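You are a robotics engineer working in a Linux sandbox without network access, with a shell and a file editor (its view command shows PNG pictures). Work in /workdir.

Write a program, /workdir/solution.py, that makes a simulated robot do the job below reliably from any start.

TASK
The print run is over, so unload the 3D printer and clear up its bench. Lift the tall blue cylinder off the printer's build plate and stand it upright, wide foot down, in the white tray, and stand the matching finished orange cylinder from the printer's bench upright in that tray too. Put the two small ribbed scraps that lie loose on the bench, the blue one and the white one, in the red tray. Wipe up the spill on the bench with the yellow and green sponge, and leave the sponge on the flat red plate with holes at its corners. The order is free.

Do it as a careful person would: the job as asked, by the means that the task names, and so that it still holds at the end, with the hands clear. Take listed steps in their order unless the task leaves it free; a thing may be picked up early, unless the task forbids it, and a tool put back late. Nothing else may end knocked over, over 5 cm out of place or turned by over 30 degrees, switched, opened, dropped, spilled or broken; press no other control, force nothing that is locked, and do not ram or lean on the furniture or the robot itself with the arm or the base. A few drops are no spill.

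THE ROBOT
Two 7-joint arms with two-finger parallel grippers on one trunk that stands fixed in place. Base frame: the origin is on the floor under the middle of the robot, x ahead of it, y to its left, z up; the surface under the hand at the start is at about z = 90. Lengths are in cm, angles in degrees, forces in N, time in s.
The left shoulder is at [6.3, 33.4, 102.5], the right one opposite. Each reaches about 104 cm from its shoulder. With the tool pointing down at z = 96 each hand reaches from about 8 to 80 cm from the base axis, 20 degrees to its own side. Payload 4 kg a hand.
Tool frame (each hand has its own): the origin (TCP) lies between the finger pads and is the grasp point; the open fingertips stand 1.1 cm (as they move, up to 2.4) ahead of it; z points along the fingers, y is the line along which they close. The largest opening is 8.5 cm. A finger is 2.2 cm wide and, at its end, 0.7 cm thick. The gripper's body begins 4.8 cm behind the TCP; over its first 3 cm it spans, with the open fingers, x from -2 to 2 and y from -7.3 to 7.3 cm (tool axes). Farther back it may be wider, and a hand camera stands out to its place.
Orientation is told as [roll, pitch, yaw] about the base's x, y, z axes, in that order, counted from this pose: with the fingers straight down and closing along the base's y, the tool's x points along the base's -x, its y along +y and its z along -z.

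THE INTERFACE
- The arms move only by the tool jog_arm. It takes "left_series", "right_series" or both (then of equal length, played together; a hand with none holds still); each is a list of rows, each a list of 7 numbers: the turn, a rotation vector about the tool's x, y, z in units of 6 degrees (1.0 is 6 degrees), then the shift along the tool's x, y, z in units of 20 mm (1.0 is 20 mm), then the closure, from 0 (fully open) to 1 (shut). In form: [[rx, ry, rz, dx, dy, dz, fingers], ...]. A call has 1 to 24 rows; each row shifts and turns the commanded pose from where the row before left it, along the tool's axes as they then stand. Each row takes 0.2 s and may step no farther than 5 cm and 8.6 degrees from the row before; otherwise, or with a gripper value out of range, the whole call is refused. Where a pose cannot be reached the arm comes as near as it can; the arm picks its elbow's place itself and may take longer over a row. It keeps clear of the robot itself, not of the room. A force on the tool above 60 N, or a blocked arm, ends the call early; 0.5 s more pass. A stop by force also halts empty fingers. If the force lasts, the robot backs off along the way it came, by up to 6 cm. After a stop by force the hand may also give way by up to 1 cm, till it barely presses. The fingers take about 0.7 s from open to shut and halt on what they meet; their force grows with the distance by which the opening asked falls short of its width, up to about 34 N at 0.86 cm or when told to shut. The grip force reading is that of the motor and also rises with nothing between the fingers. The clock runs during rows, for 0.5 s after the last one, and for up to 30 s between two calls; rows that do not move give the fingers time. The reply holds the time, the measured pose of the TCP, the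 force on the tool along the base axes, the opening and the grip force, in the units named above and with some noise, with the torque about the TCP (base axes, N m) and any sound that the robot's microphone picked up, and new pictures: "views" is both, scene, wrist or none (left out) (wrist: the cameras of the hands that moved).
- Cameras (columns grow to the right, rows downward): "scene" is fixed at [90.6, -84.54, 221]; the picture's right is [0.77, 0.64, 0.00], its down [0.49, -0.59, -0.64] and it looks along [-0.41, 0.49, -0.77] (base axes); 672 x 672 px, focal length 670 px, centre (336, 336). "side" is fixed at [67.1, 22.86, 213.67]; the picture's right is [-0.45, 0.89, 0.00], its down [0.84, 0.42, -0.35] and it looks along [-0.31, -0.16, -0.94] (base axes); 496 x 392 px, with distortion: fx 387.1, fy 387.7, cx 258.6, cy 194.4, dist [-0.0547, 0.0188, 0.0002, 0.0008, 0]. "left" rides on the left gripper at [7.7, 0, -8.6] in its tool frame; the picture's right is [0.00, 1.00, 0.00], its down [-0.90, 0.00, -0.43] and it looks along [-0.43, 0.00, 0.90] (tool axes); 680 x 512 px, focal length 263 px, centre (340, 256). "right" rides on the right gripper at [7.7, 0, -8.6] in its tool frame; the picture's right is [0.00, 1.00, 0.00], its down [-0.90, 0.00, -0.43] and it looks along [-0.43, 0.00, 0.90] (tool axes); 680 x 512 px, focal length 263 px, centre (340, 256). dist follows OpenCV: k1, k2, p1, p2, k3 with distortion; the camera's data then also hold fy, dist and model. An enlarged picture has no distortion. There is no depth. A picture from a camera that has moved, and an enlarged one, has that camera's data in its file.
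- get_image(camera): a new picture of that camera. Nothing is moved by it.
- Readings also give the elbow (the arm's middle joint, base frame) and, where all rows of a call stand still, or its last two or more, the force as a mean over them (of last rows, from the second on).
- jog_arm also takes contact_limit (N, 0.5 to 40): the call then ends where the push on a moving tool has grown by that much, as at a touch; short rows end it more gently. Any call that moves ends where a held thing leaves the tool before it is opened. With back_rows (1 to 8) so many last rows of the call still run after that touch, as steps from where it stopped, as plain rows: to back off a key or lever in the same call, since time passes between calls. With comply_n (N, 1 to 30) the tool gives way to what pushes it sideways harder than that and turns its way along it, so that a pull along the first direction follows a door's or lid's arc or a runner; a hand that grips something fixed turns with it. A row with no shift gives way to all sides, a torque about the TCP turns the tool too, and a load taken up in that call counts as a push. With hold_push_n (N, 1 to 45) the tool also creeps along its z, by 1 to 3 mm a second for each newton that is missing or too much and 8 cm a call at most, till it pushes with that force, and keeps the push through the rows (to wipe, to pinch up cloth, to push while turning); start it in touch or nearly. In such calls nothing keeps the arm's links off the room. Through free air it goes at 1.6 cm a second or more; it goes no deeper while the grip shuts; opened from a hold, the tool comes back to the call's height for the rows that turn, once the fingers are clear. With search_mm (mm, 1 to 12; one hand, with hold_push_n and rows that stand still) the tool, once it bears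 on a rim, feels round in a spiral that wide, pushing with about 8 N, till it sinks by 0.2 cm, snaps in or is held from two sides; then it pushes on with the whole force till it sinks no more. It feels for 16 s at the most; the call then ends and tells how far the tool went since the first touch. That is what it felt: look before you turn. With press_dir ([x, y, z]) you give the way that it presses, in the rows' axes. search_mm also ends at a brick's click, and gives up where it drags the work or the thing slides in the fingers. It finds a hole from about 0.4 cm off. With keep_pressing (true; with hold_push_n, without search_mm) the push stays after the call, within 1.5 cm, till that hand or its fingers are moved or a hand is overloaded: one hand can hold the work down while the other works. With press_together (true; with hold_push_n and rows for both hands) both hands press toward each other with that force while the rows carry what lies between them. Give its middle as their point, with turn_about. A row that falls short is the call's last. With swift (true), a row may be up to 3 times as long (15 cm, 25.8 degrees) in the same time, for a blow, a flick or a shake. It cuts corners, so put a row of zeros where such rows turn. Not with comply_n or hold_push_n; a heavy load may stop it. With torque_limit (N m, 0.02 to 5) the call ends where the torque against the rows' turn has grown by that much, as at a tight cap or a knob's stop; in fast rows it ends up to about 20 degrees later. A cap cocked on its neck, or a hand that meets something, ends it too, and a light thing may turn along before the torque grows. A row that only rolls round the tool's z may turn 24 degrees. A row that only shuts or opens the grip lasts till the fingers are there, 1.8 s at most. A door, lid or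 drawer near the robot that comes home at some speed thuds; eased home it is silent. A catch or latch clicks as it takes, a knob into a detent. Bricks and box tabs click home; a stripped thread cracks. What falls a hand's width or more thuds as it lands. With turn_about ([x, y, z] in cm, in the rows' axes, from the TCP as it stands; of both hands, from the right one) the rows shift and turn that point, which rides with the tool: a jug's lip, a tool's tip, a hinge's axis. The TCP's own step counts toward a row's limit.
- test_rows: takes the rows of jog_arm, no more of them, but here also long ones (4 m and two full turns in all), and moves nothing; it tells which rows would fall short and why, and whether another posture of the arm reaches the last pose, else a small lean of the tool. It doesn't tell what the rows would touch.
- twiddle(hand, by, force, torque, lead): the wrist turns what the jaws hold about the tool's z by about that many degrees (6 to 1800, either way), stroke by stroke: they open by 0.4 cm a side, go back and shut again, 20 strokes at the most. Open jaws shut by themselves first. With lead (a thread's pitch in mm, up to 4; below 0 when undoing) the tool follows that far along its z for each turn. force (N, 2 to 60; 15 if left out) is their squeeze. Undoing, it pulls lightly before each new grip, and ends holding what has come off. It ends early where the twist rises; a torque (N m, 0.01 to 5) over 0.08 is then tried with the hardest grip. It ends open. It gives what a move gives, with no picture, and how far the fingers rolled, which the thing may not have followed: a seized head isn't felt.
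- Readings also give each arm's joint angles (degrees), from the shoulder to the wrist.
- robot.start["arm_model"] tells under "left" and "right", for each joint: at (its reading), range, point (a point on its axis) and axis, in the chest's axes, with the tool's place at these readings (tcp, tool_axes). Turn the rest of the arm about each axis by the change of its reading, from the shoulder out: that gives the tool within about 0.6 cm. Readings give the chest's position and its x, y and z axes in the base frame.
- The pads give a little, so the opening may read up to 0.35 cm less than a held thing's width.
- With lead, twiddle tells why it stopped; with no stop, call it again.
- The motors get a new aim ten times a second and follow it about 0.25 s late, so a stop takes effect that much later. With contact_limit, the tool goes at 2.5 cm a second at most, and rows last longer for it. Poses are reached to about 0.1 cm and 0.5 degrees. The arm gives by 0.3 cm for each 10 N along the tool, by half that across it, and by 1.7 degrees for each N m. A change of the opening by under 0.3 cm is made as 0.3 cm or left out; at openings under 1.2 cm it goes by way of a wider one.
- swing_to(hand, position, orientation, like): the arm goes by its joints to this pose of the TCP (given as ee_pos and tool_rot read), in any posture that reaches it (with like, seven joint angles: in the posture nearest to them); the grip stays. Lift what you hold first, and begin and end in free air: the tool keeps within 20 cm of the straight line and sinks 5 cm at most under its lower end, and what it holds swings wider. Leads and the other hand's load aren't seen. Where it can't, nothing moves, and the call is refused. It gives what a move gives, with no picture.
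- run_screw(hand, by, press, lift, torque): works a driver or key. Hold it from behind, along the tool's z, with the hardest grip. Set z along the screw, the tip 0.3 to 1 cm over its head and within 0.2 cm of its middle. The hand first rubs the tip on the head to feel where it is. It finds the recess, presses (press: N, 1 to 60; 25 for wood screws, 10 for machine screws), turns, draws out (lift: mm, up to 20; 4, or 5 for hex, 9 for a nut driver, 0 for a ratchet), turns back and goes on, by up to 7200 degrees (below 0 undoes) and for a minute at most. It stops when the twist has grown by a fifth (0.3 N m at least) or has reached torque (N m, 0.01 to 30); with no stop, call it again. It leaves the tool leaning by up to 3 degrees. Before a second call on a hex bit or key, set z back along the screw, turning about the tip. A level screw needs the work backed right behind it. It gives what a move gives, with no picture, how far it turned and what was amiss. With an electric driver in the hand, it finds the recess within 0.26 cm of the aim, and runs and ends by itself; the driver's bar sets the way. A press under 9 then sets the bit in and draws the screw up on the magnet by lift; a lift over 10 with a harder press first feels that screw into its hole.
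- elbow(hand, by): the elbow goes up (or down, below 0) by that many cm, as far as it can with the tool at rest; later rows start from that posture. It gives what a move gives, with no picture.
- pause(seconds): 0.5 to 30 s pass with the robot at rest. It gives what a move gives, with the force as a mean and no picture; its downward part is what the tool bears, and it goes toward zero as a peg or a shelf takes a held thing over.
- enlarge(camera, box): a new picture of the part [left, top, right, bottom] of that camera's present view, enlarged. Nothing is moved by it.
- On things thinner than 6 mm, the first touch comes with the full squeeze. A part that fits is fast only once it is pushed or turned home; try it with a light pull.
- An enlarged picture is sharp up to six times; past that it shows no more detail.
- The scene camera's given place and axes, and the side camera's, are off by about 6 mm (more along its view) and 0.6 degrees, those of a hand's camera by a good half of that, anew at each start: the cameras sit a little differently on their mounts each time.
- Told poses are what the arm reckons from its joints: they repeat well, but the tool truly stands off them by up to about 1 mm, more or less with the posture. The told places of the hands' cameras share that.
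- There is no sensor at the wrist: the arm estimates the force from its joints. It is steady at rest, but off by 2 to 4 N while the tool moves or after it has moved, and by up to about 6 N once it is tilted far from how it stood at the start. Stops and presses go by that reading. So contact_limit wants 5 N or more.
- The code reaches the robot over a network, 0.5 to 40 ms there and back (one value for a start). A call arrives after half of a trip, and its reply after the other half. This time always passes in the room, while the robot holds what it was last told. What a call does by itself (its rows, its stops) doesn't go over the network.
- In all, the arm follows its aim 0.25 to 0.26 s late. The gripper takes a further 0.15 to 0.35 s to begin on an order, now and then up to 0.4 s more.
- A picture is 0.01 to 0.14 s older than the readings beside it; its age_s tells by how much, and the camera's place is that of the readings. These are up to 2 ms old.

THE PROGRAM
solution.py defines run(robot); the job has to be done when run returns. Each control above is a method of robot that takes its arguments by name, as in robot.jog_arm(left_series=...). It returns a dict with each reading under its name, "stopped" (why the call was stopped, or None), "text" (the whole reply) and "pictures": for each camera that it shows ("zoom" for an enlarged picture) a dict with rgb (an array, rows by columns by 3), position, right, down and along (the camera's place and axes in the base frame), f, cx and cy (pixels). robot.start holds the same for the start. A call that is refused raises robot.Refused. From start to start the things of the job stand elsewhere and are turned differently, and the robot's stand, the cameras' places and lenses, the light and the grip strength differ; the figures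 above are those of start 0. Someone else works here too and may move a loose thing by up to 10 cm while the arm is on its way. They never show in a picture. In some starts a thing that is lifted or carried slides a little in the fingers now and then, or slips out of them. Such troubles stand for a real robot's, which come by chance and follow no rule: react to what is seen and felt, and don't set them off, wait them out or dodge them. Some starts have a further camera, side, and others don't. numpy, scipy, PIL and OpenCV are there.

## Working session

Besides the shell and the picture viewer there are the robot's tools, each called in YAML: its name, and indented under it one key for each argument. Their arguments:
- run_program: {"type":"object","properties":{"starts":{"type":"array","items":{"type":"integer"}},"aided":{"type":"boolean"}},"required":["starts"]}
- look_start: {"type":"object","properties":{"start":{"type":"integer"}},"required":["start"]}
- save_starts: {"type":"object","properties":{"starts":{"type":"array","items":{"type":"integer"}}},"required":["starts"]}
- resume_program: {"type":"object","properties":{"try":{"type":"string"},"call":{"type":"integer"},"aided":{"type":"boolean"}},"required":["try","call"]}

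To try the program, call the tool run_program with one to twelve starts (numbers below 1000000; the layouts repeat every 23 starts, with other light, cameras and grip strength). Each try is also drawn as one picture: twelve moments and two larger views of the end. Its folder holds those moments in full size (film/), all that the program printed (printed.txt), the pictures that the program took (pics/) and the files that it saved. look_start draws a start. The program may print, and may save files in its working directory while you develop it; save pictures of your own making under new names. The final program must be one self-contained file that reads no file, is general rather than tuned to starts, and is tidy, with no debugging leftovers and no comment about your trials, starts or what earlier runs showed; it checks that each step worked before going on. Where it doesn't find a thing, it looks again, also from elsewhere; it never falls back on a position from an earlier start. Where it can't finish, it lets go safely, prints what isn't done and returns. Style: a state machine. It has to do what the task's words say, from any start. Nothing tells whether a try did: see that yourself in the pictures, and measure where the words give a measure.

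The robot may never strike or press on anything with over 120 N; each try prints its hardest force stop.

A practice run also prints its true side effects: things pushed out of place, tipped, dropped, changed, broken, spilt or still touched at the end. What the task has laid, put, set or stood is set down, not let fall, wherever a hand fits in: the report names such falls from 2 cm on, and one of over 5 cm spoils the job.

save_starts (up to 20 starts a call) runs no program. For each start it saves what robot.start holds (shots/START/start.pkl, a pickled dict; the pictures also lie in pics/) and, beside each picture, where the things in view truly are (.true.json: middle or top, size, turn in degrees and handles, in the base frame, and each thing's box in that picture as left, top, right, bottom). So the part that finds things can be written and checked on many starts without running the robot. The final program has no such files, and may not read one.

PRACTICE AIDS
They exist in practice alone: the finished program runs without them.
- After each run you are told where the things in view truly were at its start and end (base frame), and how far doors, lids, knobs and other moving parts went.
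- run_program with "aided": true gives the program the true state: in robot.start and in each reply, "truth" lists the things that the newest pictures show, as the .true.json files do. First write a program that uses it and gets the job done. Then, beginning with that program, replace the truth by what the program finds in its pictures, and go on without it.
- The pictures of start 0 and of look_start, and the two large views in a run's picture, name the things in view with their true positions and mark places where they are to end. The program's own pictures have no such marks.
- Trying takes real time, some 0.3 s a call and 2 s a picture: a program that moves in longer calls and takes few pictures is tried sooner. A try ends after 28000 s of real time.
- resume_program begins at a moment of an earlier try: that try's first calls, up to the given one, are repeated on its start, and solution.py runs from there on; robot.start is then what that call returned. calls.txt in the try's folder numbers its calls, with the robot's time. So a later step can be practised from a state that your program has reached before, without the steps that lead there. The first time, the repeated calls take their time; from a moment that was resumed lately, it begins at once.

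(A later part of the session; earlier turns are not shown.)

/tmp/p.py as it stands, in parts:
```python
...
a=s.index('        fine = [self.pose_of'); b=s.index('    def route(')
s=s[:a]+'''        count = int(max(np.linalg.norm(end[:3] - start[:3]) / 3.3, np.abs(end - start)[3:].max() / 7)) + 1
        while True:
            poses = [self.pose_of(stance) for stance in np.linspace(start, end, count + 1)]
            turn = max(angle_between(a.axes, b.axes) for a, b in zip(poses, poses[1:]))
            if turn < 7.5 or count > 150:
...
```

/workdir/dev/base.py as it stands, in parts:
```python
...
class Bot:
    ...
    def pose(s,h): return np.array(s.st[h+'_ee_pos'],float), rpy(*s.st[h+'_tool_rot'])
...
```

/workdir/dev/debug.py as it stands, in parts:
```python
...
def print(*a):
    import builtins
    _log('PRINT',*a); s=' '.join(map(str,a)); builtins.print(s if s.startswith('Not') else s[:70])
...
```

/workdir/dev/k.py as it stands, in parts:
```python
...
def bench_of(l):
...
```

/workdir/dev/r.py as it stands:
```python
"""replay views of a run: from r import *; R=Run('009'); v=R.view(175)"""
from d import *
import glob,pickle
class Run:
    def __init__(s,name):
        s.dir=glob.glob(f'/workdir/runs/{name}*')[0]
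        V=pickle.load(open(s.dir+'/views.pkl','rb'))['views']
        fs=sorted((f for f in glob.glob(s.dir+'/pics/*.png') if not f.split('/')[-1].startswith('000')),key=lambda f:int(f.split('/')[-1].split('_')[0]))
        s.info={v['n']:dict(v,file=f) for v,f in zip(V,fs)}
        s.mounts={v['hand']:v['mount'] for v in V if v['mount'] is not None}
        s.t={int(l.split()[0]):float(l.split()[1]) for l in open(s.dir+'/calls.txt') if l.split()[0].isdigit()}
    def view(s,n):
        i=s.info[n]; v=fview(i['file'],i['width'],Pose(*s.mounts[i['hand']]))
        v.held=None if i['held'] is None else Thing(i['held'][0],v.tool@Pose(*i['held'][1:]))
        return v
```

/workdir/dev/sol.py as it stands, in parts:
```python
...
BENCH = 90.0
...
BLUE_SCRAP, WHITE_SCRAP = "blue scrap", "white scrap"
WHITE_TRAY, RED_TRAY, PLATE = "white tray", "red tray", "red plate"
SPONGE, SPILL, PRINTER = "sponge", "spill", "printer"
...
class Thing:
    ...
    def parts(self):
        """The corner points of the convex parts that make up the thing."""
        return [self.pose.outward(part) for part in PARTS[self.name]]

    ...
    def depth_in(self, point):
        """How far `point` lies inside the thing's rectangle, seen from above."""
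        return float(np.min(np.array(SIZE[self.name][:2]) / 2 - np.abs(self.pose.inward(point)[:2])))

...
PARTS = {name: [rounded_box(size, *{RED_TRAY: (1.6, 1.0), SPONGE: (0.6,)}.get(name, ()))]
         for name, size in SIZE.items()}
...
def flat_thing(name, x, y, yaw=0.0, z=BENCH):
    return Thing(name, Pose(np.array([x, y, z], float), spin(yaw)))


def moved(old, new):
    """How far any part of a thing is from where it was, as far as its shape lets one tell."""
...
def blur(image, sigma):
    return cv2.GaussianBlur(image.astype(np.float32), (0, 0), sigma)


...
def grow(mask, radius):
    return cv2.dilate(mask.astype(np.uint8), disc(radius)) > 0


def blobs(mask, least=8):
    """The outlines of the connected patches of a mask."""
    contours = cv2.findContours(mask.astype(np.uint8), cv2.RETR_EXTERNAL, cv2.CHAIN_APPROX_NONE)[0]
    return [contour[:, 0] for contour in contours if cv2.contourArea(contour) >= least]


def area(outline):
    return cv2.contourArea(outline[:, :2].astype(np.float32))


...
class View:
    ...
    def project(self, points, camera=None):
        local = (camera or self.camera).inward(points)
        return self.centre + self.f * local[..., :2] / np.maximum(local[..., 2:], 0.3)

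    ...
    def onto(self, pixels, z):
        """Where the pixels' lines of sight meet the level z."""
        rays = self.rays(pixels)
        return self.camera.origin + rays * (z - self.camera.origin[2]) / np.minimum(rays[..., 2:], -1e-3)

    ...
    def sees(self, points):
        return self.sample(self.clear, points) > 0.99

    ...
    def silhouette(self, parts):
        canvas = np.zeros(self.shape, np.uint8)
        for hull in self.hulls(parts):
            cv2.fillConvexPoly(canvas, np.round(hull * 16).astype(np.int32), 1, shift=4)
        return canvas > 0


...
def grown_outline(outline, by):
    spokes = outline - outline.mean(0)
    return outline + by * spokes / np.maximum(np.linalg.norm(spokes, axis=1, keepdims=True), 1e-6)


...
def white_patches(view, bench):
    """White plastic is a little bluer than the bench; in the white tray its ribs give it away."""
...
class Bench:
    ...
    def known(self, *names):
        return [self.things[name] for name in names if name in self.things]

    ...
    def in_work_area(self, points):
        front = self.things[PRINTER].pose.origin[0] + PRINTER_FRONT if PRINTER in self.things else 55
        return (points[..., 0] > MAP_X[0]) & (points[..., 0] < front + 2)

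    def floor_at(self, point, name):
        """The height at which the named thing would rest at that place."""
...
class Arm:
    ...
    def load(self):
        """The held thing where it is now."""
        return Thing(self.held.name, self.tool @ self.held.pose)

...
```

```bash
cd /workdir && cat src/5_plans.py src/2_vision.py
```

```text
# ---------------------------------------------------------------------------- ways to look, grasp, wipe and set down

CAMERA_IN_TOOL = np.array([7.7, 0.0, -8.6])
SPONGE_SQUEEZED, SPONGE_LET_GO, CYLINDER_LET_GO = 4.9, 7.6, 6.0


def landmarks(thing):
    """A few points of a thing that a view of it should show."""
    if thing.name == SPILL:
        return thing.outline
    if thing.name in CYLINDERS:
        return thing.pose.outward([3 * UP, CYLINDER_HEIGHT * UP])
    length, width, height = SIZE[thing.name]
    return thing.pose.outward(lattice((-0.5, 0, 0.5), (-0.5, 0, 0.5), [1]) * (length, width, height))


def hidden_share(camera, points, blocks):
    """The share of the points that the blocks hide from a camera."""
    lines = points[:, None] + np.linspace(0.1, 1, 36)[:, None] ** 2 * (camera - points)[:, None]
    return float(np.mean(clearance(lines, blocks, 1) < 0.1))


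def viewpoints(arm, points, distance, blocks, pitches=(0, 18, -15, 35)):
    """Poses from which the camera shows the points above the fingers, with little in between."""
    target = points.mean(0)
    sight = unit((0.03 if arm.held else -0.14, 0, 1))
    for yaw, pitch, roll in itertools.product(range(0, 360, 20), pitches, (0, 20, -20)):
        axes = attitude(yaw, pitch * heading(yaw) + roll * heading(yaw + 90))
        camera = target - distance * axes @ sight
        pose = Pose(camera - axes @ CAMERA_IN_TOOL, axes)
        hidden = hidden_share(camera, points, blocks)
        way = np.linalg.norm(pose.origin - arm.tool.origin)
        yield Plan(pose, np.zeros(3), arm.width, 8 * hidden + (abs(pitch - pitches[0]) + abs(roll)) / 25 + way / 100)


def distinct_plans(plans, count):
    """The first few plans that differ from each other in the tool's attitude."""
    kept = []
    for plan in itertools.islice(plans, 40):
        if all(angle_between(plan.pose.axes, other.pose.axes) > 12 for other in kept):
            kept.append(plan)
        if len(kept) == count:
            break
    return kept


def scrap_grasps(scrap):
    """Pinch the scrap low with the fingertips, leaning away from whatever stands near."""
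    for yaw, pitch in itertools.product(range(0, 360, 10), (0, 10, -10, 20, -20, 30, -30)):
        closing, axes = heading(yaw + 90), attitude(yaw, pitch * heading(yaw))
        across = (scrap.outline - scrap.pose.origin) @ closing
        width = max(float(np.ptp(across)), 2.0)
        pad = lattice(np.linspace(-1, 1, 9), [0], fingertip(2.0) - np.linspace(0, 1, 5)) @ axes.T
        bite = pad[pad[:, 2] < pad[:, 2].min() + 0.7].mean(0)
        origin = scrap.pose.origin + closing * (across.min() + across.max()) / 2 - bite
        origin[2] = scrap.pose.origin[2] + 0.23 - pad[:, 2].min()
        askew = abs((yaw - scrap.yaw + 90) % 180 - 90)
        cost = abs(pitch) / 15 + min(askew, 110 - askew) / 70
        for spare, offset in itertools.product((1.0, 0.7, 0.45), (0, 0.4, -0.4)):
            for way_in in (7 * axes[:, 2], -7 * UP) if pitch else (-7 * UP,):
                yield Plan(Pose(origin + offset * heading(yaw), axes), way_in, width + 2 * spare,
                           cost + 2.5 * (1 - spare) + 1.5 * abs(offset))


def scrap_presses(scrap, way):
    """Set the shut fingertips on top of the scrap, to draw it that way."""
    tips = lattice((-1, 0, 1), (-0.6, 0, 0.6), [fingertip(0)])
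    for yaw, pitch, roll in itertools.product(range(0, 360, 15), (0, 12, -12, 24, -24), (0, 12, -12, 24, -24)):
        axes = attitude(yaw, pitch * heading(yaw) + roll * heading(yaw + 90))
        turned = tips @ axes.T
        lowest = turned[turned[:, 2] < turned[:, 2].min() + 0.05].mean(0)
        for offset, way_in in itertools.product((0, 0.35, 0.7, 1.0), (5 * axes[:, 2], -5 * UP)):
            top = scrap.pose.outward(SIZE[scrap.name][2] * UP) + offset * unit(way)
            yield Plan(Pose(top - lowest, axes), way_in, 0.0, abs(pitch) / 30 + abs(roll) / 16 + 3 * offset ** 2)


def sponge_grasps(sponge):
    """Take the sponge by its long sides, from straight above if the arm can."""
    for half_turn, pitch, roll in itertools.product((0, 180), (0, 12, -12, 24, -24), (0, 8, -8, 15, -15)):
        axes = attitude(sponge.yaw + half_turn, pitch * heading(sponge.yaw) + roll * heading(sponge.yaw + 90))
        for offset, opening in itertools.product((0, 1, -1, 2, -2), (FULLY_OPEN, 7.6, 7.0)):
            pose = Pose(sponge.pose.outward((offset, 0, 2.0 + abs(roll) / 50)) - axes[:, 2], axes)
            cost = 0.6 * abs(offset) + 0.5 * (FULLY_OPEN - opening) + abs(pitch) / 10 + abs(roll) / 5
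            yield Plan(pose, 9 * axes[:, 2], opening, cost)


def standing_cylinder_grasps(cylinder):
    """Take the stem from above."""
    for yaw, pitch, opening in itertools.product(range(0, 360, 15), (0, 12, -12), (7.5, 6.0, 5.0)):
        axes = attitude(yaw, pitch * heading(yaw))
        pose = Pose(cylinder.pose.outward((CYLINDER_HEIGHT - 3.0) * UP), axes)
        yield Plan(pose, -9.5 * UP, opening, abs(pitch) / 10 + 0.5 * (7.5 - opening))


def printer_grasps(cylinder, printer):
    """Reach in level under the gantry, camera below, and take the stem from the side."""
    for yaw, slant, inside in itertools.product(range(-24, 25, 2), (0, 0.5, 1), (-5.5, 0, 4, 8, 10)):
        depth = max(cylinder.pose.origin[0] - (printer.pose.origin[0] + PRINTER_FRONT + inside), 7)
        axes = attitude(yaw, 86 * heading(yaw))
        pose = Pose(cylinder.pose.origin + 10.5 * UP - 0.3 * heading(yaw), axes)
        way_in = heading(slant * yaw)
        yield Plan(pose, way_in * depth / way_in[0], 7.0, abs(yaw) / 20 + 0.3 * (1 - slant) + (inside + 5.5) / 6)


def fallen_cylinder_grasps(cylinder):
    """Take the stem with the fingers leaning toward the foot, so that less of a turn stands it up."""
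    stem = bearing(cylinder.pose.axes[:, 2])
    for half_turn, pitch, height, opening in itertools.product((0, 180), (45, 30, 15, 0), (10.5, 9.0), (6.5, 5.2)):
        axes = attitude(stem + half_turn, -pitch * heading(stem))
        origin = cylinder.pose.outward(height * UP) - 0.8 * axes[:, 2]
        lowest = (hand_cloud(3.0) @ axes.T)[:, 2].min()
        origin[2] = max(origin[2], BENCH + TRAY_FLOOR + 0.1 - lowest)
        yield Plan(Pose(origin, axes), -8 * UP, opening, (45 - pitch) / 30 + 0.3 * (10.5 - height) + 0.4 * (6.5 - opening))


def loose_set_downs(held, places, opening):
    """Any attitude will do, as long as the thing is let go just over one of the places, each (point, cost)."""
    cloud = np.vstack([held.skin(), hand_cloud(2.0)])
    for yaw, pitch in itertools.product(range(0, 360, 20), (0, 15, -15, 30, -30)):
        axes = attitude(yaw, pitch * heading(yaw))
        lowest = axes @ held.middle * (1, 1, 0) + ((cloud @ axes.T)[:, 2].min() - 0.2) * UP
        tilt = np.degrees(np.arccos(min(1, (axes @ held.pose.axes)[2, 2])))
        for point, cost in places:
            yield Plan(Pose(point - lowest, axes), -4.1 * UP, opening, cost + tilt / 40 + abs(pitch) / 60)


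def upright_set_downs(held, places, rise, opening):
    """Tool poses that stand the held thing at one of the places, each given as (origin, yaw, cost)."""
    back = held.pose.inverse()
    for origin, yaw, cost in places:
        yield Plan(Pose(origin, spin(yaw)) @ back, -rise * UP, opening, cost)


def tray_places(tray, other):
    """Places for a cylinder, toward an end of the white tray and well away from the other cylinder."""
    for x, y in itertools.product((5.5, -5.5, 4.0, -4.0, 6.3, -6.3, 2, -2), (0, 1.5, -1.5)):
        origin = tray.pose.outward((x, y, TRAY_FLOOR))
        if all(np.linalg.norm((origin - thing.pose.origin)[:2]) > 7.5 for thing in other):
            for yaw in range(0, 360, 10):
                yield origin, yaw, 0.3 * abs(abs(x) - 5.5) + 0.2 * abs(y)


def wiping_lanes(arm, stain, blocks):
    """Straight strokes across the sponge's width that sweep over all of the stain: [(from, to), ...]."""
    length, width, _ = SIZE[SPONGE]
    back, cloud = arm.held.pose.inverse(), arm.cloud()
    cloud = cloud[cloud[:, 2] > -9.5]
    middle, now = stain.mean(0), arm.present_stance()[3]
    best = (np.inf, [])
    for yaw in range(0, 360, 15):
        frame = Pose(middle, spin(yaw))
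        local = frame.inward(stain)
        steps = np.arange(local[:, 1].min() - 2, local[:, 1].max() + 2.1, 0.5)
        lanes = []
        for offset in np.arange(local[:, 0].min() + 1, local[:, 0].max() + 0.5, 1.0) if np.ptp(local[:, 0]) > 2 else (0, 1.5, -1.5):
            poses = [Pose(frame.outward((offset, step, 0)), frame.axes) @ back for step in steps]
            if min(arm.slack(poses[0]), arm.slack(poses[-1])) < 4:
                continue
            free = clearance(np.array([pose.outward(cloud) for pose in poses]), blocks, 1) > 0.7
            runs, count = ndimage.label(free)
            if count:
                run = np.flatnonzero(runs == np.bincount(runs)[1:].argmax() + 1)
                rubbed = (np.abs(local[:, 1:2] - steps[run]) < width / 2).sum(1) * 0.5
                rubbed *= np.clip(length / 2 - np.abs(local[:, 0] - offset), 0, 1)
                lanes.append((rubbed, (poses[run[0]], poses[run[-1]])))
        wanting, chosen = np.full(len(stain), 4.0), []
        while lanes and len(chosen) < 4:
            rubbed, ends = max(lanes, key=lambda lane: np.minimum(lane[0], wanting).sum())
            if np.minimum(rubbed, wanting).sum() < 1:
                break
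            wanting, chosen = np.maximum(wanting - rubbed, 0), chosen + [ends]
        if chosen:
            cost = 20 * np.mean(wanting ** 2) + 0.2 * len(chosen) + abs(arm.stance(chosen[0][0])[3] - now) / 300
            best = min(best, (cost, chosen), key=lambda pair: pair[0])
    return best[1]


# ---------------------------------------------------------------------------- pictures

# Colours once the bench is made grey: (hue from, hue to, least saturation, least brightness).
COLOURS = {
    "red": [(-18, 9, 0.33, 0.2)],
    "orange": [(8, 29, 0.66, 0.25)],
    "blue": [(182, 228, 0.3, 0.1)],
    "sponge": [(95, 170, 0.25, 0.18), (41, 95, 0.48, 0.25)],
    "green": [(80, 122, 0.33, 0.25)],
    "amber": [(22, 42, 0.22, 0.5)],
}
COLOUR_OF = {RED_TRAY: "red", PLATE: "red", SPONGE: "sponge", BLUE_SCRAP: "blue",
             BLUE_CYLINDER: "blue", ORANGE_CYLINDER: "orange"}
MAP_X, MAP_Y = np.arange(5, 85, 0.5), np.arange(-125, 85, 0.5)


def blur(image, sigma):
    return cv2.GaussianBlur(image.astype(np.float32), (0, 0), sigma)


def disc(radius):
    return cv2.getStructuringElement(cv2.MORPH_ELLIPSE, (2 * int(round(radius)) + 1,) * 2)


def grow(mask, radius):
    return cv2.dilate(mask.astype(np.uint8), disc(radius)) > 0


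def blobs(mask, least=8):
    """The outlines of the connected patches of a mask."""
    contours = cv2.findContours(mask.astype(np.uint8), cv2.RETR_EXTERNAL, cv2.CHAIN_APPROX_NONE)[0]
    return [contour[:, 0] for contour in contours if cv2.contourArea(contour) >= least]


def area(outline):
    return cv2.contourArea(outline[:, :2].astype(np.float32))


def map_points(z):
    x, y = np.meshgrid(MAP_X, MAP_Y, indexing="ij")
    return np.dstack([x, y, np.full_like(x, z)])


class View:
    """A hand camera's picture, with its colours told relative to those of the bench."""

    def __init__(self, picture, tool, width, mount=None):
        self.tool, self.width, self.f = tool, width, picture["f"]
        self.centre = np.array([picture["cx"], picture["cy"]]) - 0.5
        self.told = Pose(np.array(picture["position"], float),
                         np.column_stack([picture[key] for key in ("right", "down", "along")]))
        rgb = blur(picture["rgb"], 0.6)
        self.shape = rgb.shape[:2]
        balanced = rgb / self.bench_colour(rgb)
        self.rgb, self.grey = balanced, balanced.mean(2)
        self.hue, self.saturation, self.value = cv2.split(cv2.cvtColor(balanced, cv2.COLOR_RGB2HSV))
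        self.hue[self.hue > 300] -= 360
        self.correct(mount or Pose(np.zeros(3), np.eye(3)))

    @staticmethod
    def bench_colour(rgb):
        pixels = rgb[:300:3, ::3].reshape(-1, 3)
        pale = pixels[pixels.min(1) > 0.58 * pixels.max(1)]
        if len(pale) < 200:
            pale = pixels
        brightness = pale.sum(1)
        return np.median(pale[brightness > 0.7 * np.percentile(brightness, 85)], axis=0).astype(np.float32)

    def correct(self, mount):
        """Allow for how the camera sits on its mount, and work out what the hand hides."""
        self.camera = self.told @ mount
        self.clear = ~grow(self.silhouette([self.tool.outward(part) for part in finger_parts(self.width)]), 5)

    def hide(self, thing):
        self.clear = self.clear & ~grow(self.silhouette(thing.parts()), 14)

    def project(self, points, camera=None):
        local = (camera or self.camera).inward(points)
        return self.centre + self.f * local[..., :2] / np.maximum(local[..., 2:], 0.3)

    def rays(self, pixels):
        flat = (np.asarray(pixels, float) - self.centre) / self.f
        return np.concatenate([flat, np.ones_like(flat[..., :1])], -1) @ self.camera.axes.T

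    def onto(self, pixels, z):
        """Where the pixels' lines of sight meet the level z."""
        rays = self.rays(pixels)
        return self.camera.origin + rays * (z - self.camera.origin[2]) / np.minimum(rays[..., 2:], -1e-3)

    def scale(self, point):
        """Pixels per cm at a point."""
        return self.f / np.maximum(self.camera.inward(point)[..., 2], 1.0)

    @property
    def bench_scale(self):
        """Pixels per cm on the bench ahead of the fingers."""
        return float(self.scale(self.onto(self.centre - (0, 80), BENCH)))

    def sample(self, image, points):
        pixels = self.project(points).astype(np.float32)
        grid = pixels if pixels.ndim == 3 else pixels[None]
        values = cv2.remap(image.astype(np.float32), grid, None, cv2.INTER_LINEAR)
        return values.reshape(pixels.shape[:-1])

    def sees(self, points):
        return self.sample(self.clear, points) > 0.99

    def colour(self, name):
        mask = np.zeros(self.shape, bool)
        for low, high, saturation, value in COLOURS[name]:
            mask |= (self.hue > low) & (self.hue < high) & (self.saturation > saturation) & (self.value > value)
        return mask & self.clear

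    def hulls(self, parts):
        return [cv2.convexHull(np.clip(self.project(part), -4000, 4000).astype(np.float32))[:, 0] for part in parts]

    def silhouette(self, parts):
        canvas = np.zeros(self.shape, np.uint8)
        for hull in self.hulls(parts):
            cv2.fillConvexPoly(canvas, np.round(hull * 16).astype(np.int32), 1, shift=4)
        return canvas > 0


def mount_error(views):
    """How a hand camera is off its told place, from where it shows the open fingers."""
    view = views[0]
    brightest = np.minimum(np.max([other.grey for other in views], axis=0), 0.8)
    gap, tip = FULLY_OPEN / 2, fingertip(FULLY_OPEN)
    edges = [((0.92, gap + 0.15, tip), (0.92, gap + 0.55, tip), (0, 0, 1), 6),
             ((0.7, gap, tip), (-0.7, gap, tip), (0, -1, 0), 6),
             ((-0.92, gap, tip - 0.4), (-0.92, gap, tip - 3.0), (0, -1, 0), 8)]
    points = np.vstack([np.linspace(a, b, count) for a, b, _, count in edges])
    normals = np.vstack([np.tile(normal, (count, 1)) for _, _, normal, count in edges])
    points, normals = np.vstack([points, points * (1, -1, 1)]), np.vstack([normals, normals * (1, -1, 1)])
    sides = np.array([points + normals, points - normals])
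    in_camera = np.mean([other.told.inward(other.tool.outward(sides)) for other in views], axis=0)
    middle, across = in_camera.mean(0), in_camera[0] - in_camera.mean(0)

    def contrast(shift_and_roll, reach):
        camera = Pose(shift_and_roll[:3], spin(shift_and_roll[3]))
        outer, inner = (ndimage.map_coordinates(brightest, view.project(at, camera).T[::-1], order=1)
                        for at in (middle + reach * across, middle - reach * across))
        return np.mean(outer - inner) - 0.004 * shift_and_roll[3] ** 2

    steps = np.arange(-1.0, 1.01, 0.25)
    error = max(lattice(steps, steps, steps, [0]), key=lambda q: contrast(q, 0.3))
    for reach in (0.25, 0.15, 0.08):
        error = optimise(lambda q: contrast(q, reach), error, (0.1, 0.1, 0.1, 0.3))
    return Pose(error[:3], spin(error[3]))
```

```bash
cd /workdir/dev && cat > t11.py <<'EOF'
from r import *
from k import bench_of
run=sys.argv[1]; R=Run(run); lay=int(run.split('start')[1])%23
pt=np.array([float(x) for x in sys.argv[2].split(',')])
o=[]
for n in map(int,sys.argv[3:]):
    v=R.view(n); b=bench_of(lay); m=white_patches(v,b)
    c=v.project(pt).round().astype(int)
    sl=np.s_[max(c[1]-30,0):c[1]+30,max(c[0]-30,0):c[0]+30]
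    im=np.clip(v.rgb[sl]*200,0,255).astype('uint8')[...,::-1]
    bl=0.5+(v.rgb[...,2]-v.rgb[...,0])/(v.grey+0.05)
    bb=np.clip((bl[sl]-0.5)*1200+128,0,255).astype('uint8')
    mm=(m[sl]*255).astype('uint8')
    t=np.vstack([cv2.resize(x if x.ndim==3 else np.dstack([x]*3),(240,240),interpolation=cv2.INTER_NEAREST) for x in (im,bb,mm)]); o.append(t)
    for px in blobs(m,5):
        ol=v.onto(cv2.convexHull(px)[:,0],BENCH+.5)
        if np.linalg.norm((ol.mean(0)-pt)[:2])<3:
            patch=cv2.fillPoly(np.zeros(v.shape,np.uint8),[px],1)>0
            print(n,'area',round(area(ol),2),np.round(cv2.minAreaRect(ol[:,:2].astype('float32'))[1],2),'fill',round(patch.sum()/area(cv2.convexHull(px)[:,0]),2),'rib',round(v.grey[patch].std()/v.grey[patch].mean(),3),v.rgb[patch].mean(0).round(3))
cv2.imwrite('/tmp/a.png',np.hstack(o))
EOF
python3 t11.py 029_start213 36.4,-33.9,90.9 79 82 85 266 269 316
```

```text
79 area 1.53 [0.79 2.42] fill 1.0 rib 0.244 [0.96 0.98 1.02]
82 area 0.62 [0.48 1.63] fill 1.24 rib 0.096 [1.07 1.11 1.15]
85 area 0.83 [0.63 1.71] fill 1.29 rib 0.12 [1.05 1.09 1.14]
266 area 1.09 [0.58 2.21] fill 1.05 rib 0.204 [1.02 1.05 1.1 ]
269 area 0.91 [0.56 2.12] fill 1.18 rib 0.098 [1.09 1.12 1.17]
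316 area 0.76 [0.5  1.71] fill 1.29 rib 0.113 [1.1  1.14 1.18]
```

View /tmp/a.png

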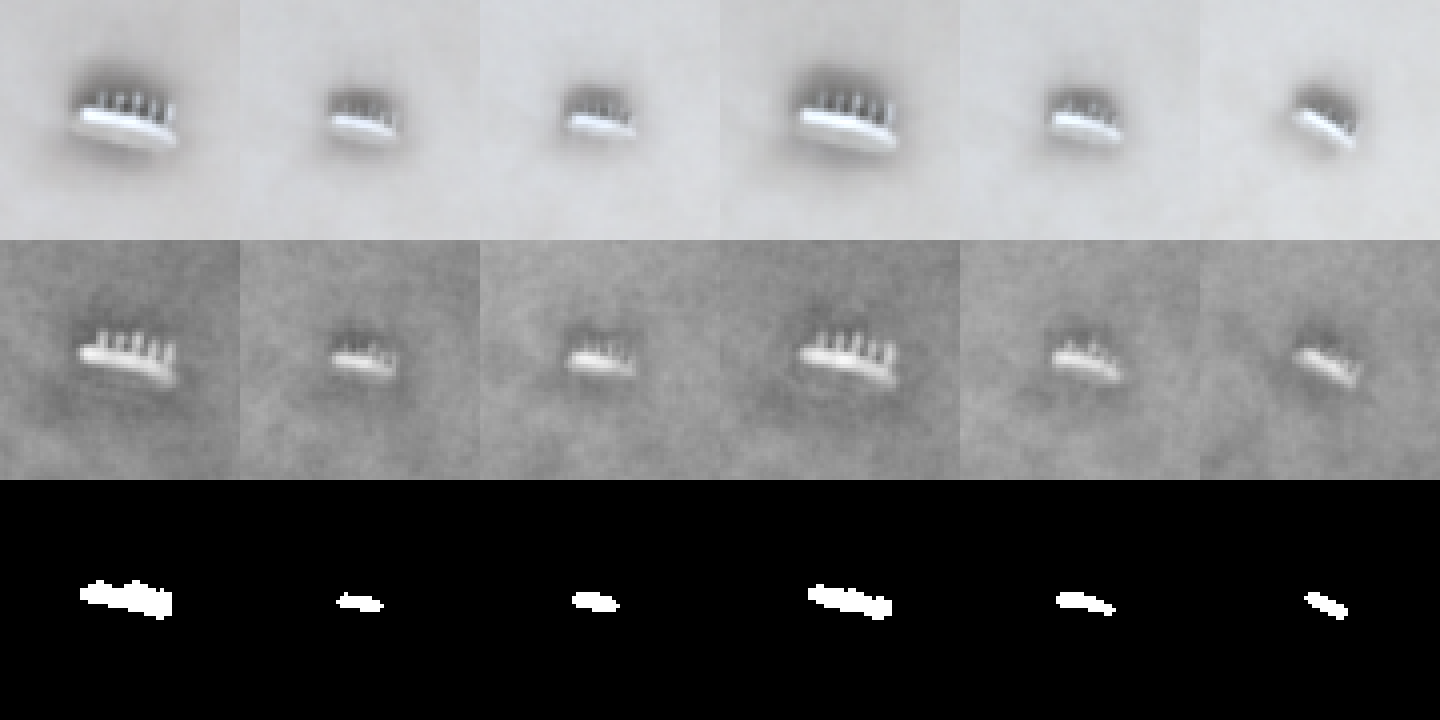

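```bash
cd /workdir/dev && cat > t12.py <<'EOF'
"""stats of pale candidates over all views"""
from r import *
from k import bench_of
from multiprocessing import Pool
def one(d):
    name=d.split('/')[-1]; lay=int(name.split('start')[1])%23; R=Run(name); out=[]
    b=bench_of(lay); ws=b.things.pop(WHITE_SCRAP); bs=b.things.pop(BLUE_SCRAP)
    for n in R.info:
        view=R.view(n)
        if view.held is not None: continue
        mask=white_patches(view,b)
        accounted = grow(view.silhouette([part for thing in b.known(*PARTS) for part in thing.parts()]), 4)
        for pixels in blobs(mask,15):
            floor = b.floor_at(view.onto(pixels.mean(0), BENCH + 0.5), WHITE_SCRAP)
            outline = view.onto(cv2.convexHull(pixels)[:, 0], floor + 0.5)
            (x, y), sides, yaw = cv2.minAreaRect(outline[:, :2].astype(np.float32))
            scrap = flat_thing(WHITE_SCRAP, x, y, yaw + 90 * (sides[1] > sides[0]), floor)
            if not (b.in_work_area(scrap.middle) and 0.5 < area(outline) < 9 and max(sides) < 4.6): continue
            patch = cv2.fillPoly(np.zeros(view.shape, np.uint8), [pixels], 1) > 0
            scale = view.scale(scrap.middle)
            around = grow(patch, min(1.3 * scale, 30)) & ~grow(patch, min(0.4 * scale, 10))
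            if not view.sees(grown_outline(outline, 0.3)).all(): continue
            plain = (((view.saturation < 0.2) & (view.value > 0.5) & ~mask) | accounted)[around & view.clear].mean()
            red, green, blue = view.rgb[patch].mean(0)
            white = (view.saturation[patch] < 0.27).mean() > 0.8 and (red < green + 0.01 or floor > BENCH)
            rib = view.grey[patch].std()/ view.grey[patch].mean()
            solid=patch.sum()/area(cv2.convexHull(pixels)[:, 0])
            if not(white and plain>.9 and rib>.04 and solid>.75): continue
            fine=np.abs(view.grey-blur(view.grey,max(1.2,0.15*scale)))[patch].mean()/view.grey[patch].mean()
            kind='TRUE' if moved(ws,scrap)<2 else 'blue' if moved(bs,scrap)<2 else 'redtray' if b.things[RED_TRAY].depth_in(scrap.middle)>0 else 'whitetray' if b.things[WHITE_TRAY].depth_in(scrap.middle)>-1.5 else 'other'
            rel=scrap.middle-b.things[PRINTER].pose.origin
            out.append((kind,name,n,rel[:2].round(),round(area(outline),1),round(min(sides),1),round(max(sides),1),round(float(scale),1),round(float(rib),3),round(float(fine),3),round(float(view.grey[patch].mean()),2),round(float(blue-red),3),round(float(np.percentile(view.grey[patch],90)/np.median(view.grey[around&view.clear])),2)))
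    return out
if __name__=='__main__':
    ds=sorted(d for p in sys.argv[1:] for d in glob.glob(f'/workdir/runs/{p}*'))
    res=[r for o in Pool(6).map(one,ds) for r in o]
    pickle.dump(res,open('/tmp/cand.pkl','wb'))
EOF
time python3 t12.py 024 028 029 && python3 - <<'EOF'
import pickle,numpy as np
from collections import Counter
res=pickle.load(open('/tmp/cand.pkl','rb'))
whole=lambda r:r[4]>2.2 and r[5]>1.3
print(Counter((r[0],whole(r)) for r in res))
for k in ('TRUE','whitetray','other','redtray'):
  for w in (True,False):
    a=np.array([r[4:] for r in res if r[0]==k and whole(r)==w])
    if len(a): print(k,w,len(a),'\n',np.percentile(a,[0,5,50,95,100],axis=0).round(3))
EOF
```

```text
multiprocessing.pool.RemoteTraceback: 
"""
Traceback (most recent call last):
  File "/workdir/dev/t12.py", line 9, in one
    view=R.view(n)
  File "/workdir/dev/r.py", line 13, in view
    i=s.info[n]; v=fview(i['file'],i['width'],Pose(*s.mounts[i['hand']]))
                                                    ~~~~~~~~^^^^^^^^^^^
KeyError: 'left'
"""

The above exception was the direct cause of the following exception:

Traceback (most recent call last):
  File "/workdir/dev/t12.py", line 36, in <module>
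    res=[r for o in Pool(6).map(one,ds) for r in o]
                    ~~~~~~~~~~~^^^^^^^^
KeyError: 'left'

real	0m40.839s
user	1m19.187s
sys	0m1.065s
```

```bash
cd /workdir/dev && sed -i "s/        view=R.view(n)/        if R.info[n]['hand'] not in R.mounts: continue\n        view=R.view(n)/" t12.py && time python3 t12.py 024 028 029 && cat > t13.py <<'EOF'
import pickle,numpy as np
from collections import Counter
np.set_printoptions(suppress=True,linewidth=200)
res=pickle.load(open('/tmp/cand.pkl','rb'))
whole=lambda r:r[4]>2.2 and r[5]>1.3
print(Counter((r[0],whole(r)) for r in res))
print('area min max scale rib fine grey b-r bright')
for k in ('TRUE','whitetray','other','redtray'):
  for w in (True,False):
    a=np.array([r[4:] for r in res if r[0]==k and whole(r)==w])
    if len(a): print(k,w,len(a),'\n',np.percentile(a,[0,5,50,95,100],axis=0).round(3))
EOF
python3 t13.py
```

```text
Counter({('other', False): 372, ('redtray', True): 352, ('whitetray', False): 215, ('TRUE', True): 166, ('whitetray', True): 107, ('other', True): 47, ('redtray', False): 9, ('blue', True): 3, ('TRUE', False): 1})
area min max scale rib fine grey b-r bright
TRUE True 166 
 [[ 3.2    1.7    2.2    4.4    0.056  0.013  0.79   0.015  0.95 ]
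 [ 4.025  1.9    2.5    5.3    0.082  0.025  0.842  0.031  1.06 ]
 [ 4.8    2.1    2.8    7.15   0.15   0.066  0.97   0.063  1.14 ]
 [ 5.4    2.3    3.    13.8    0.291  0.167  1.08   0.097  1.208]
 [ 5.7    2.5    3.2   14.1    0.366  0.226  1.17   0.129  1.26 ]]
TRUE False 1 
 [[ 1.3    0.8    2.1   10.     0.231  0.13   0.96   0.066  1.14 ]
 [ 1.3    0.8    2.1   10.     0.231  0.13   0.96   0.066  1.14 ]
 [ 1.3    0.8    2.1   10.     0.231  0.13   0.96   0.066  1.14 ]
 [ 1.3    0.8    2.1   10.     0.231  0.13   0.96   0.066  1.14 ]
 [ 1.3    0.8    2.1   10.     0.231  0.13   0.96   0.066  1.14 ]]
whitetray True 107 
 [[ 2.3    1.4    1.9    4.9    0.04   0.005  0.78   0.003  1.13 ]
 [ 2.53   1.4    2.2    5.93   0.041  0.006  0.84   0.014  1.216]
 [ 4.     1.7    3.3    6.8    0.057  0.013  1.     0.068  1.35 ]
 [ 7.77   2.57   4.47   9.44   0.115  0.026  1.13   0.1    1.648]
 [ 8.7    2.8    4.6   11.5    0.135  0.036  1.16   0.121  2.17 ]]
whitetray False 215 
 [[ 0.5    0.2    1.1    5.6    0.04   0.004  0.46  -0.055  0.77 ]
 [ 0.6    0.3    1.3    6.3    0.042  0.006  0.547 -0.02   0.83 ]
 [ 1.2    0.8    2.2    7.6    0.063  0.017  0.89   0.059  1.22 ]
 [ 2.9    1.3    4.    11.3    0.116  0.041  1.21   0.103  1.62 ]
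 [ 3.9    1.7    4.5   14.3    0.225  0.077  1.27   0.126  2.13 ]]
other True 47 
 [[ 2.4    1.4    1.8    3.9    0.041  0.003  0.54  -0.027  0.88 ]
 [ 2.53   1.4    2.2    4.26   0.044  0.004  0.683 -0.009  1.095]
 [ 4.6    1.9    2.9    7.7    0.101  0.032  1.03   0.084  1.29 ]
 [ 6.89   2.2    4.37  13.57   0.245  0.079  1.214  0.135  1.547]
 [ 7.9    2.3    4.5   13.9    0.325  0.138  1.26   0.148  1.58 ]]
other False 372 
 [[ 0.5    0.3    0.9    4.3    0.04   0.003  0.46   0.009  0.72 ]
 [ 0.7    0.6    1.5    4.9    0.045  0.007  0.621  0.023  1.03 ]
 [ 1.9    1.     2.2    6.15   0.095  0.041  1.155  0.061  1.35 ]
 [ 2.5    1.3    2.845  9.7    0.15   0.071  1.33   0.12   1.44 ]
 [ 3.8    1.5    4.4   18.4    0.279  0.145  1.43   0.2    1.58 ]]
redtray True 352 
 [[ 3.     1.4    2.2    4.5    0.085  0.032  0.67  -0.07   1.66 ]
 [ 4.7    2.1    2.7    6.255  0.124  0.047  0.74  -0.01   1.85 ]
 [ 5.15   2.2    2.9    8.1    0.183  0.09   0.9    0.017  2.28 ]
 [ 5.9    2.4    3.1   10.4    0.322  0.191  1.02   0.05   2.654]
 [ 8.     3.     3.6   16.2    0.406  0.227  1.15   0.274  3.11 ]]
redtray False 9 
 [[ 0.6    0.4    1.3    6.3    0.055  0.014  0.52  -0.117  1.08 ]
 [ 0.72   0.44   1.42   6.5    0.062  0.017  0.608 -0.059  1.18 ]
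 [ 1.2    0.7    2.     8.1    0.225  0.115  0.93   0.16   2.2  ]
 [ 1.46   1.16   2.6   12.36   0.334  0.207  1.388  0.237  9.702]
 [ 1.5    1.2    2.6   13.8    0.337  0.228  1.58   0.248 13.99 ]]
real	0m42.617s
user	1m23.353s
sys	0m0.789s
```

```bash
cd /workdir/dev && python3 - <<'EOF'
import pickle,numpy as np
from collections import Counter
res=pickle.load(open('/tmp/cand.pkl','rb'))
whole=lambda r:r[4]>2.2 and r[5]>1.3
print('other by place'); 
for w in (True,False):
    c=Counter(tuple((r[3]/4).round()*4) for r in res if r[0]=='other' and whole(r)==w); print(w,[(tuple(map(int,k)),v) for k,v in c.most_common(22)])
print('area min max scale rib fine grey b-r bright')
for r in res:
    if r[1]=='029_start213' and r[0]=='other' and abs(r[3][0]+47)<3 and abs(r[3][1]+46.6)<3: print('EDGE',r[2:])
print()
for r in res:
    if r[0]=='other' and not whole(r) and r[9]>0.045 and r[7]>8 and 1.5<r[6]<3.2: print(r[1:])
print('fine/scale for TRUE',np.percentile([r[9]/r[7] for r in res if r[0]=='TRUE'],[0,1,5,50]))
print('fine/scale for whitetray',np.percentile([r[9]/r[7] for r in res if r[0]=='whitetray' and whole(r)],[50,90,95,100]))
print('fine/scale for other',np.percentile([r[9]/r[7] for r in res if r[0]=='other' and whole(r)],[10,30,50,90,95,100]))
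EOF
```

```text
other by place
True [((-24, -48), 4), ((-44, -64), 3), ((-44, -56), 3), ((-64, -112), 3), ((-72, 20), 3), ((-56, -56), 3), ((-80, 24), 3), ((-64, -28), 2), ((-40, -8), 2), ((-72, 24), 2), ((-24, -44), 2), ((-76, 16), 2), ((-20, -112), 1), ((-80, 16), 1), ((-72, 4), 1), ((-64, -32), 1), ((-72, 28), 1), ((-76, 12), 1), ((-64, -68), 1), ((-24, -112), 1), ((-20, -44), 1), ((-64, 104), 1)]
False [((-24, -48), 104), ((-24, -44), 97), ((-24, -40), 29), ((-48, -48), 25), ((-28, -48), 14), ((-32, 0), 8), ((-32, 4), 7), ((-40, 16), 7), ((-48, 12), 7), ((-28, -44), 6), ((-72, -44), 5), ((-68, -32), 4), ((-64, 28), 4), ((-24, -104), 4), ((-64, -64), 3), ((-40, 12), 3), ((-64, 24), 2), ((-72, -40), 2), ((-48, 16), 2), ((-36, 20), 2), ((-24, -52), 2), ((-64, 12), 2)]
area min max scale rib fine grey b-r bright
EDGE (79, array([-47., -47.]), 1.5, 0.8, 2.4, 9.5, 0.244, 0.099, 0.99, 0.064, 1.35)
EDGE (82, array([-47., -47.]), 0.6, 0.5, 1.6, 6.8, 0.096, 0.066, 1.11, 0.079, 1.3)
EDGE (85, array([-47., -47.]), 0.8, 0.6, 1.7, 6.5, 0.12, 0.062, 1.09, 0.083, 1.26)
EDGE (88, array([-47., -46.]), 1.5, 0.9, 2.3, 6.9, 0.13, 0.064, 1.02, 0.061, 1.3)
EDGE (94, array([-47., -46.]), 2.5, 1.1, 2.8, 6.3, 0.163, 0.06, 1.06, 0.073, 1.32)
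EDGE (193, array([-46., -47.]), 1.9, 0.9, 2.3, 6.9, 0.259, 0.145, 0.97, 0.082, 1.37)
EDGE (233, array([-46., -46.]), 1.4, 0.7, 2.3, 7.7, 0.087, 0.051, 1.03, 0.05, 1.25)
EDGE (266, array([-47., -47.]), 1.1, 0.6, 2.2, 9.5, 0.204, 0.09, 1.06, 0.075, 1.38)
EDGE (269, array([-47., -47.]), 0.9, 0.6, 2.1, 6.8, 0.098, 0.062, 1.13, 0.082, 1.31)
EDGE (272, array([-47., -47.]), 1.0, 0.6, 2.2, 6.5, 0.097, 0.06, 1.13, 0.086, 1.25)
EDGE (275, array([-47., -46.]), 1.5, 0.7, 2.6, 6.9, 0.131, 0.061, 1.06, 0.068, 1.36)
EDGE (278, array([-47., -47.]), 0.9, 0.7, 1.9, 6.3, 0.166, 0.078, 1.2, 0.089, 1.28)
EDGE (307, array([-46., -48.]), 1.9, 1.0, 2.3, 6.7, 0.139, 0.056, 1.33, 0.07, 1.21)
EDGE (313, array([-47., -46.]), 2.3, 1.1, 2.8, 6.5, 0.164, 0.068, 1.09, 0.069, 1.34)
EDGE (316, array([-47., -47.]), 0.8, 0.5, 1.7, 6.4, 0.113, 0.067, 1.14, 0.08, 1.3)
EDGE (319, array([-47., -46.]), 2.1, 0.9, 2.7, 7.4, 0.157, 0.071, 1.05, 0.07, 1.36)
EDGE (322, array([-47., -48.]), 2.0, 1.3, 2.1, 5.8, 0.259, 0.064, 1.09, 0.074, 1.14)
EDGE (328, array([-46., -48.]), 1.9, 0.9, 2.3, 9.7, 0.265, 0.098, 1.01, 0.067, 1.3)
EDGE (341, array([-46., -48.]), 1.7, 0.9, 2.3, 9.0, 0.2, 0.07, 1.05, 0.063, 1.28)
EDGE (344, array([-46., -47.]), 1.5, 0.9, 2.2, 6.6, 0.161, 0.067, 1.04, 0.07, 1.27)
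EDGE (347, array([-47., -47.]), 1.7, 1.0, 2.1, 6.3, 0.217, 0.08, 1.13, 0.082, 1.25)
EDGE (350, array([-46., -48.]), 1.7, 0.9, 2.2, 8.7, 0.224, 0.089, 1.04, 0.058, 1.28)
EDGE (353, array([-47., -47.]), 1.0, 0.6, 2.1, 6.9, 0.137, 0.068, 1.08, 0.091, 1.29)
EDGE (369, array([-47., -48.]), 2.1, 1.2, 2.2, 7.2, 0.265, 0.079, 1.15, 0.085, 1.22)
EDGE (372, array([-47., -46.]), 0.9, 0.7, 1.8, 6.2, 0.099, 0.057, 1.03, 0.061, 1.27)

('029_start202', 275, array([-64.,  28.]), 2.1, 0.8, 2.9, 10.3, 0.201, 0.055, 0.46, 0.057, 0.79)
('029_start213', 79, array([-47., -47.]), 1.5, 0.8, 2.4, 9.5, 0.244, 0.099, 0.99, 0.064, 1.35)
('029_start213', 266, array([-47., -47.]), 1.1, 0.6, 2.2, 9.5, 0.204, 0.09, 1.06, 0.075, 1.38)
('029_start213', 328, array([-46., -48.]), 1.9, 0.9, 2.3, 9.7, 0.265, 0.098, 1.01, 0.067, 1.3)
('029_start213', 341, array([-46., -48.]), 1.7, 0.9, 2.3, 9.0, 0.2, 0.07, 1.05, 0.063, 1.28)
('029_start213', 350, array([-46., -48.]), 1.7, 0.9, 2.2, 8.7, 0.224, 0.089, 1.04, 0.058, 1.28)
fine/scale for TRUE [0.00216667 0.00268066 0.0037483  0.00887097]
fine/scale for whitetray [0.00202899 0.00359254 0.00403226 0.006     ]
fine/scale for other [0.00057419 0.00106354 0.00442105 0.01005882 0.01143939 0.015     ]
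```

```bash
cd /workdir/dev && python3 - <<'EOF'
import pickle,numpy as np
res=pickle.load(open('/tmp/cand.pkl','rb'))
whole=lambda r:r[4]>2.2 and r[5]>1.3
for lo,hi in((4,6),(6,8),(8,11),(11,20)):
    a=[r[9] for r in res if r[0]=='TRUE' and lo<r[7]<=hi]; print(lo,hi,len(a),np.percentile(a,[0,5,25,50]).round(3))
print('other whole')
for r in res:
    if r[0]=='other' and whole(r) and r[3][0]>-64: print(r[1:])
print('tray slim')
for r in res:
    if r[0]=='whitetray' and not whole(r) and r[9]>0.04: print(r[1:])
EOF
```

```text
4 6 32 [0.013 0.022 0.04  0.054]
6 8 62 [0.017 0.024 0.038 0.056]
8 11 37 [0.029 0.037 0.049 0.06 ]
11 20 36 [0.063 0.075 0.113 0.139]
other whole
('024_start102', 48, array([-45., -62.]), 4.8, 2.2, 2.7, 10.3, 0.119, 0.054, 0.86, 0.047, 1.08)
('024_start102', 51, array([-45., -62.]), 5.0, 2.2, 2.9, 9.6, 0.125, 0.054, 0.98, 0.088, 1.13)
('024_start102', 55, array([-45., -62.]), 5.0, 2.2, 2.8, 13.5, 0.242, 0.13, 0.95, 0.086, 1.16)
('024_start102', 71, array([-39.,  -9.]), 4.8, 2.1, 2.7, 9.6, 0.108, 0.03, 0.96, 0.062, 1.16)
('024_start102', 75, array([-38.,  -9.]), 4.8, 2.1, 2.8, 13.6, 0.247, 0.138, 0.73, 0.013, 1.2)
('024_start103', 6, array([ -21., -114.]), 3.7, 1.4, 3.7, 3.9, 0.055, 0.035, 1.1, 0.049, 1.19)
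('024_start105', 51, array([-44., -58.]), 5.0, 2.2, 2.9, 8.6, 0.142, 0.078, 1.08, 0.083, 1.16)
('024_start105', 54, array([ -62., -111.]), 5.0, 2.2, 3.2, 6.3, 0.089, 0.027, 1.02, -0.02, 1.44)
('024_start105', 54, array([-44., -58.]), 4.9, 2.1, 2.9, 9.8, 0.104, 0.044, 1.05, 0.082, 1.17)
('024_start105', 58, array([-44., -58.]), 5.3, 2.2, 2.9, 13.9, 0.143, 0.08, 1.14, 0.094, 1.23)
('024_start107', 175, array([-24., -45.]), 2.8, 1.5, 2.4, 5.3, 0.107, 0.032, 1.2, 0.039, 1.3)
('024_start107', 206, array([-25., -45.]), 2.7, 1.4, 2.4, 5.8, 0.105, 0.03, 1.2, 0.064, 1.3)
('028_start100', 232, array([-24., -46.]), 2.5, 1.4, 2.2, 4.7, 0.113, 0.057, 1.15, 0.024, 1.36)
('028_start111', 17, array([-25., -48.]), 2.4, 1.4, 2.1, 4.4, 0.101, 0.048, 1.09, 0.027, 1.35)
('028_start112', 53, array([-56., -55.]), 4.9, 2.2, 2.8, 9.1, 0.15, 0.076, 1.05, 0.091, 1.19)
('028_start112', 56, array([-56., -55.]), 5.0, 2.1, 2.8, 9.9, 0.108, 0.047, 0.98, 0.073, 1.18)
('028_start112', 60, array([-56., -55.]), 5.4, 2.3, 2.9, 13.9, 0.137, 0.066, 1.09, 0.098, 1.2)
('028_start113', 31, array([-22., -47.]), 3.3, 1.4, 2.7, 9.5, 0.12, 0.042, 1.26, 0.073, 1.5)
('028_start114', 71, array([-22., -49.]), 3.7, 1.4, 2.9, 10.9, 0.12, 0.049, 1.22, 0.078, 1.5)
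('028_start114', 213, array([ -62., -111.]), 4.7, 2.0, 3.0, 4.1, 0.064, 0.033, 1.06, -0.008, 1.55)
('029_start210', 175, array([ -23., -111.]), 5.4, 1.9, 3.9, 4.2, 0.08, 0.049, 1.16, 0.069, 1.23)
('029_start211', 31, array([-21., -45.]), 2.6, 1.4, 2.3, 5.9, 0.127, 0.059, 1.14, 0.067, 1.54)
('029_start211', 236, array([-62., 105.]), 2.9, 1.4, 2.8, 5.7, 0.062, 0.021, 0.91, -0.027, 1.23)
('029_start212', 31, array([-19., -47.]), 3.4, 1.4, 2.7, 10.0, 0.128, 0.048, 1.22, 0.05, 1.55)
('029_start213', 54, array([ -62., -112.]), 3.1, 1.9, 2.3, 6.9, 0.077, 0.021, 1.03, -0.01, 1.45)
tray slim
('024_start101', 162, array([-57.,  -4.]), 0.7, 0.3, 2.9, 7.9, 0.061, 0.045, 1.24, 0.065, 1.47)
('024_start102', 247, array([-54., -30.]), 1.0, 0.3, 4.0, 7.0, 0.061, 0.041, 1.23, 0.052, 1.55)
('024_start106', 132, array([-53.,  -9.]), 1.0, 1.0, 1.2, 6.6, 0.088, 0.05, 1.22, 0.065, 1.73)
('024_start108', 3, array([-47., -36.]), 0.6, 0.4, 1.9, 5.8, 0.082, 0.041, 1.15, 0.092, 1.29)
('024_start108', 3, array([-47., -15.]), 0.8, 0.4, 2.4, 5.8, 0.144, 0.077, 1.0, 0.053, 1.48)
('024_start108', 6, array([-47., -18.]), 1.1, 0.3, 4.1, 7.6, 0.091, 0.049, 1.03, 0.071, 1.42)
('028_start101', 166, array([-48.,  -4.]), 0.8, 0.3, 3.4, 8.1, 0.085, 0.061, 1.21, 0.065, 1.68)
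('028_start101', 194, array([-57.,  -4.]), 1.0, 0.3, 3.7, 7.7, 0.059, 0.054, 1.27, 0.061, 1.62)
('028_start114', 189, array([-57., -26.]), 0.7, 0.3, 2.7, 8.2, 0.089, 0.05, 1.12, 0.085, 1.52)
('029_start207', 136, array([-60.,  -8.]), 0.7, 0.2, 3.5, 7.9, 0.06, 0.045, 1.21, 0.039, 1.57)
('029_start213', 310, array([-56., -17.]), 1.4, 0.7, 2.8, 7.1, 0.117, 0.047, 1.04, 0.005, 1.3)
('029_start221', 12, array([-60., -30.]), 1.1, 0.3, 4.5, 7.3, 0.064, 0.041, 1.23, 0.085, 1.36)
```

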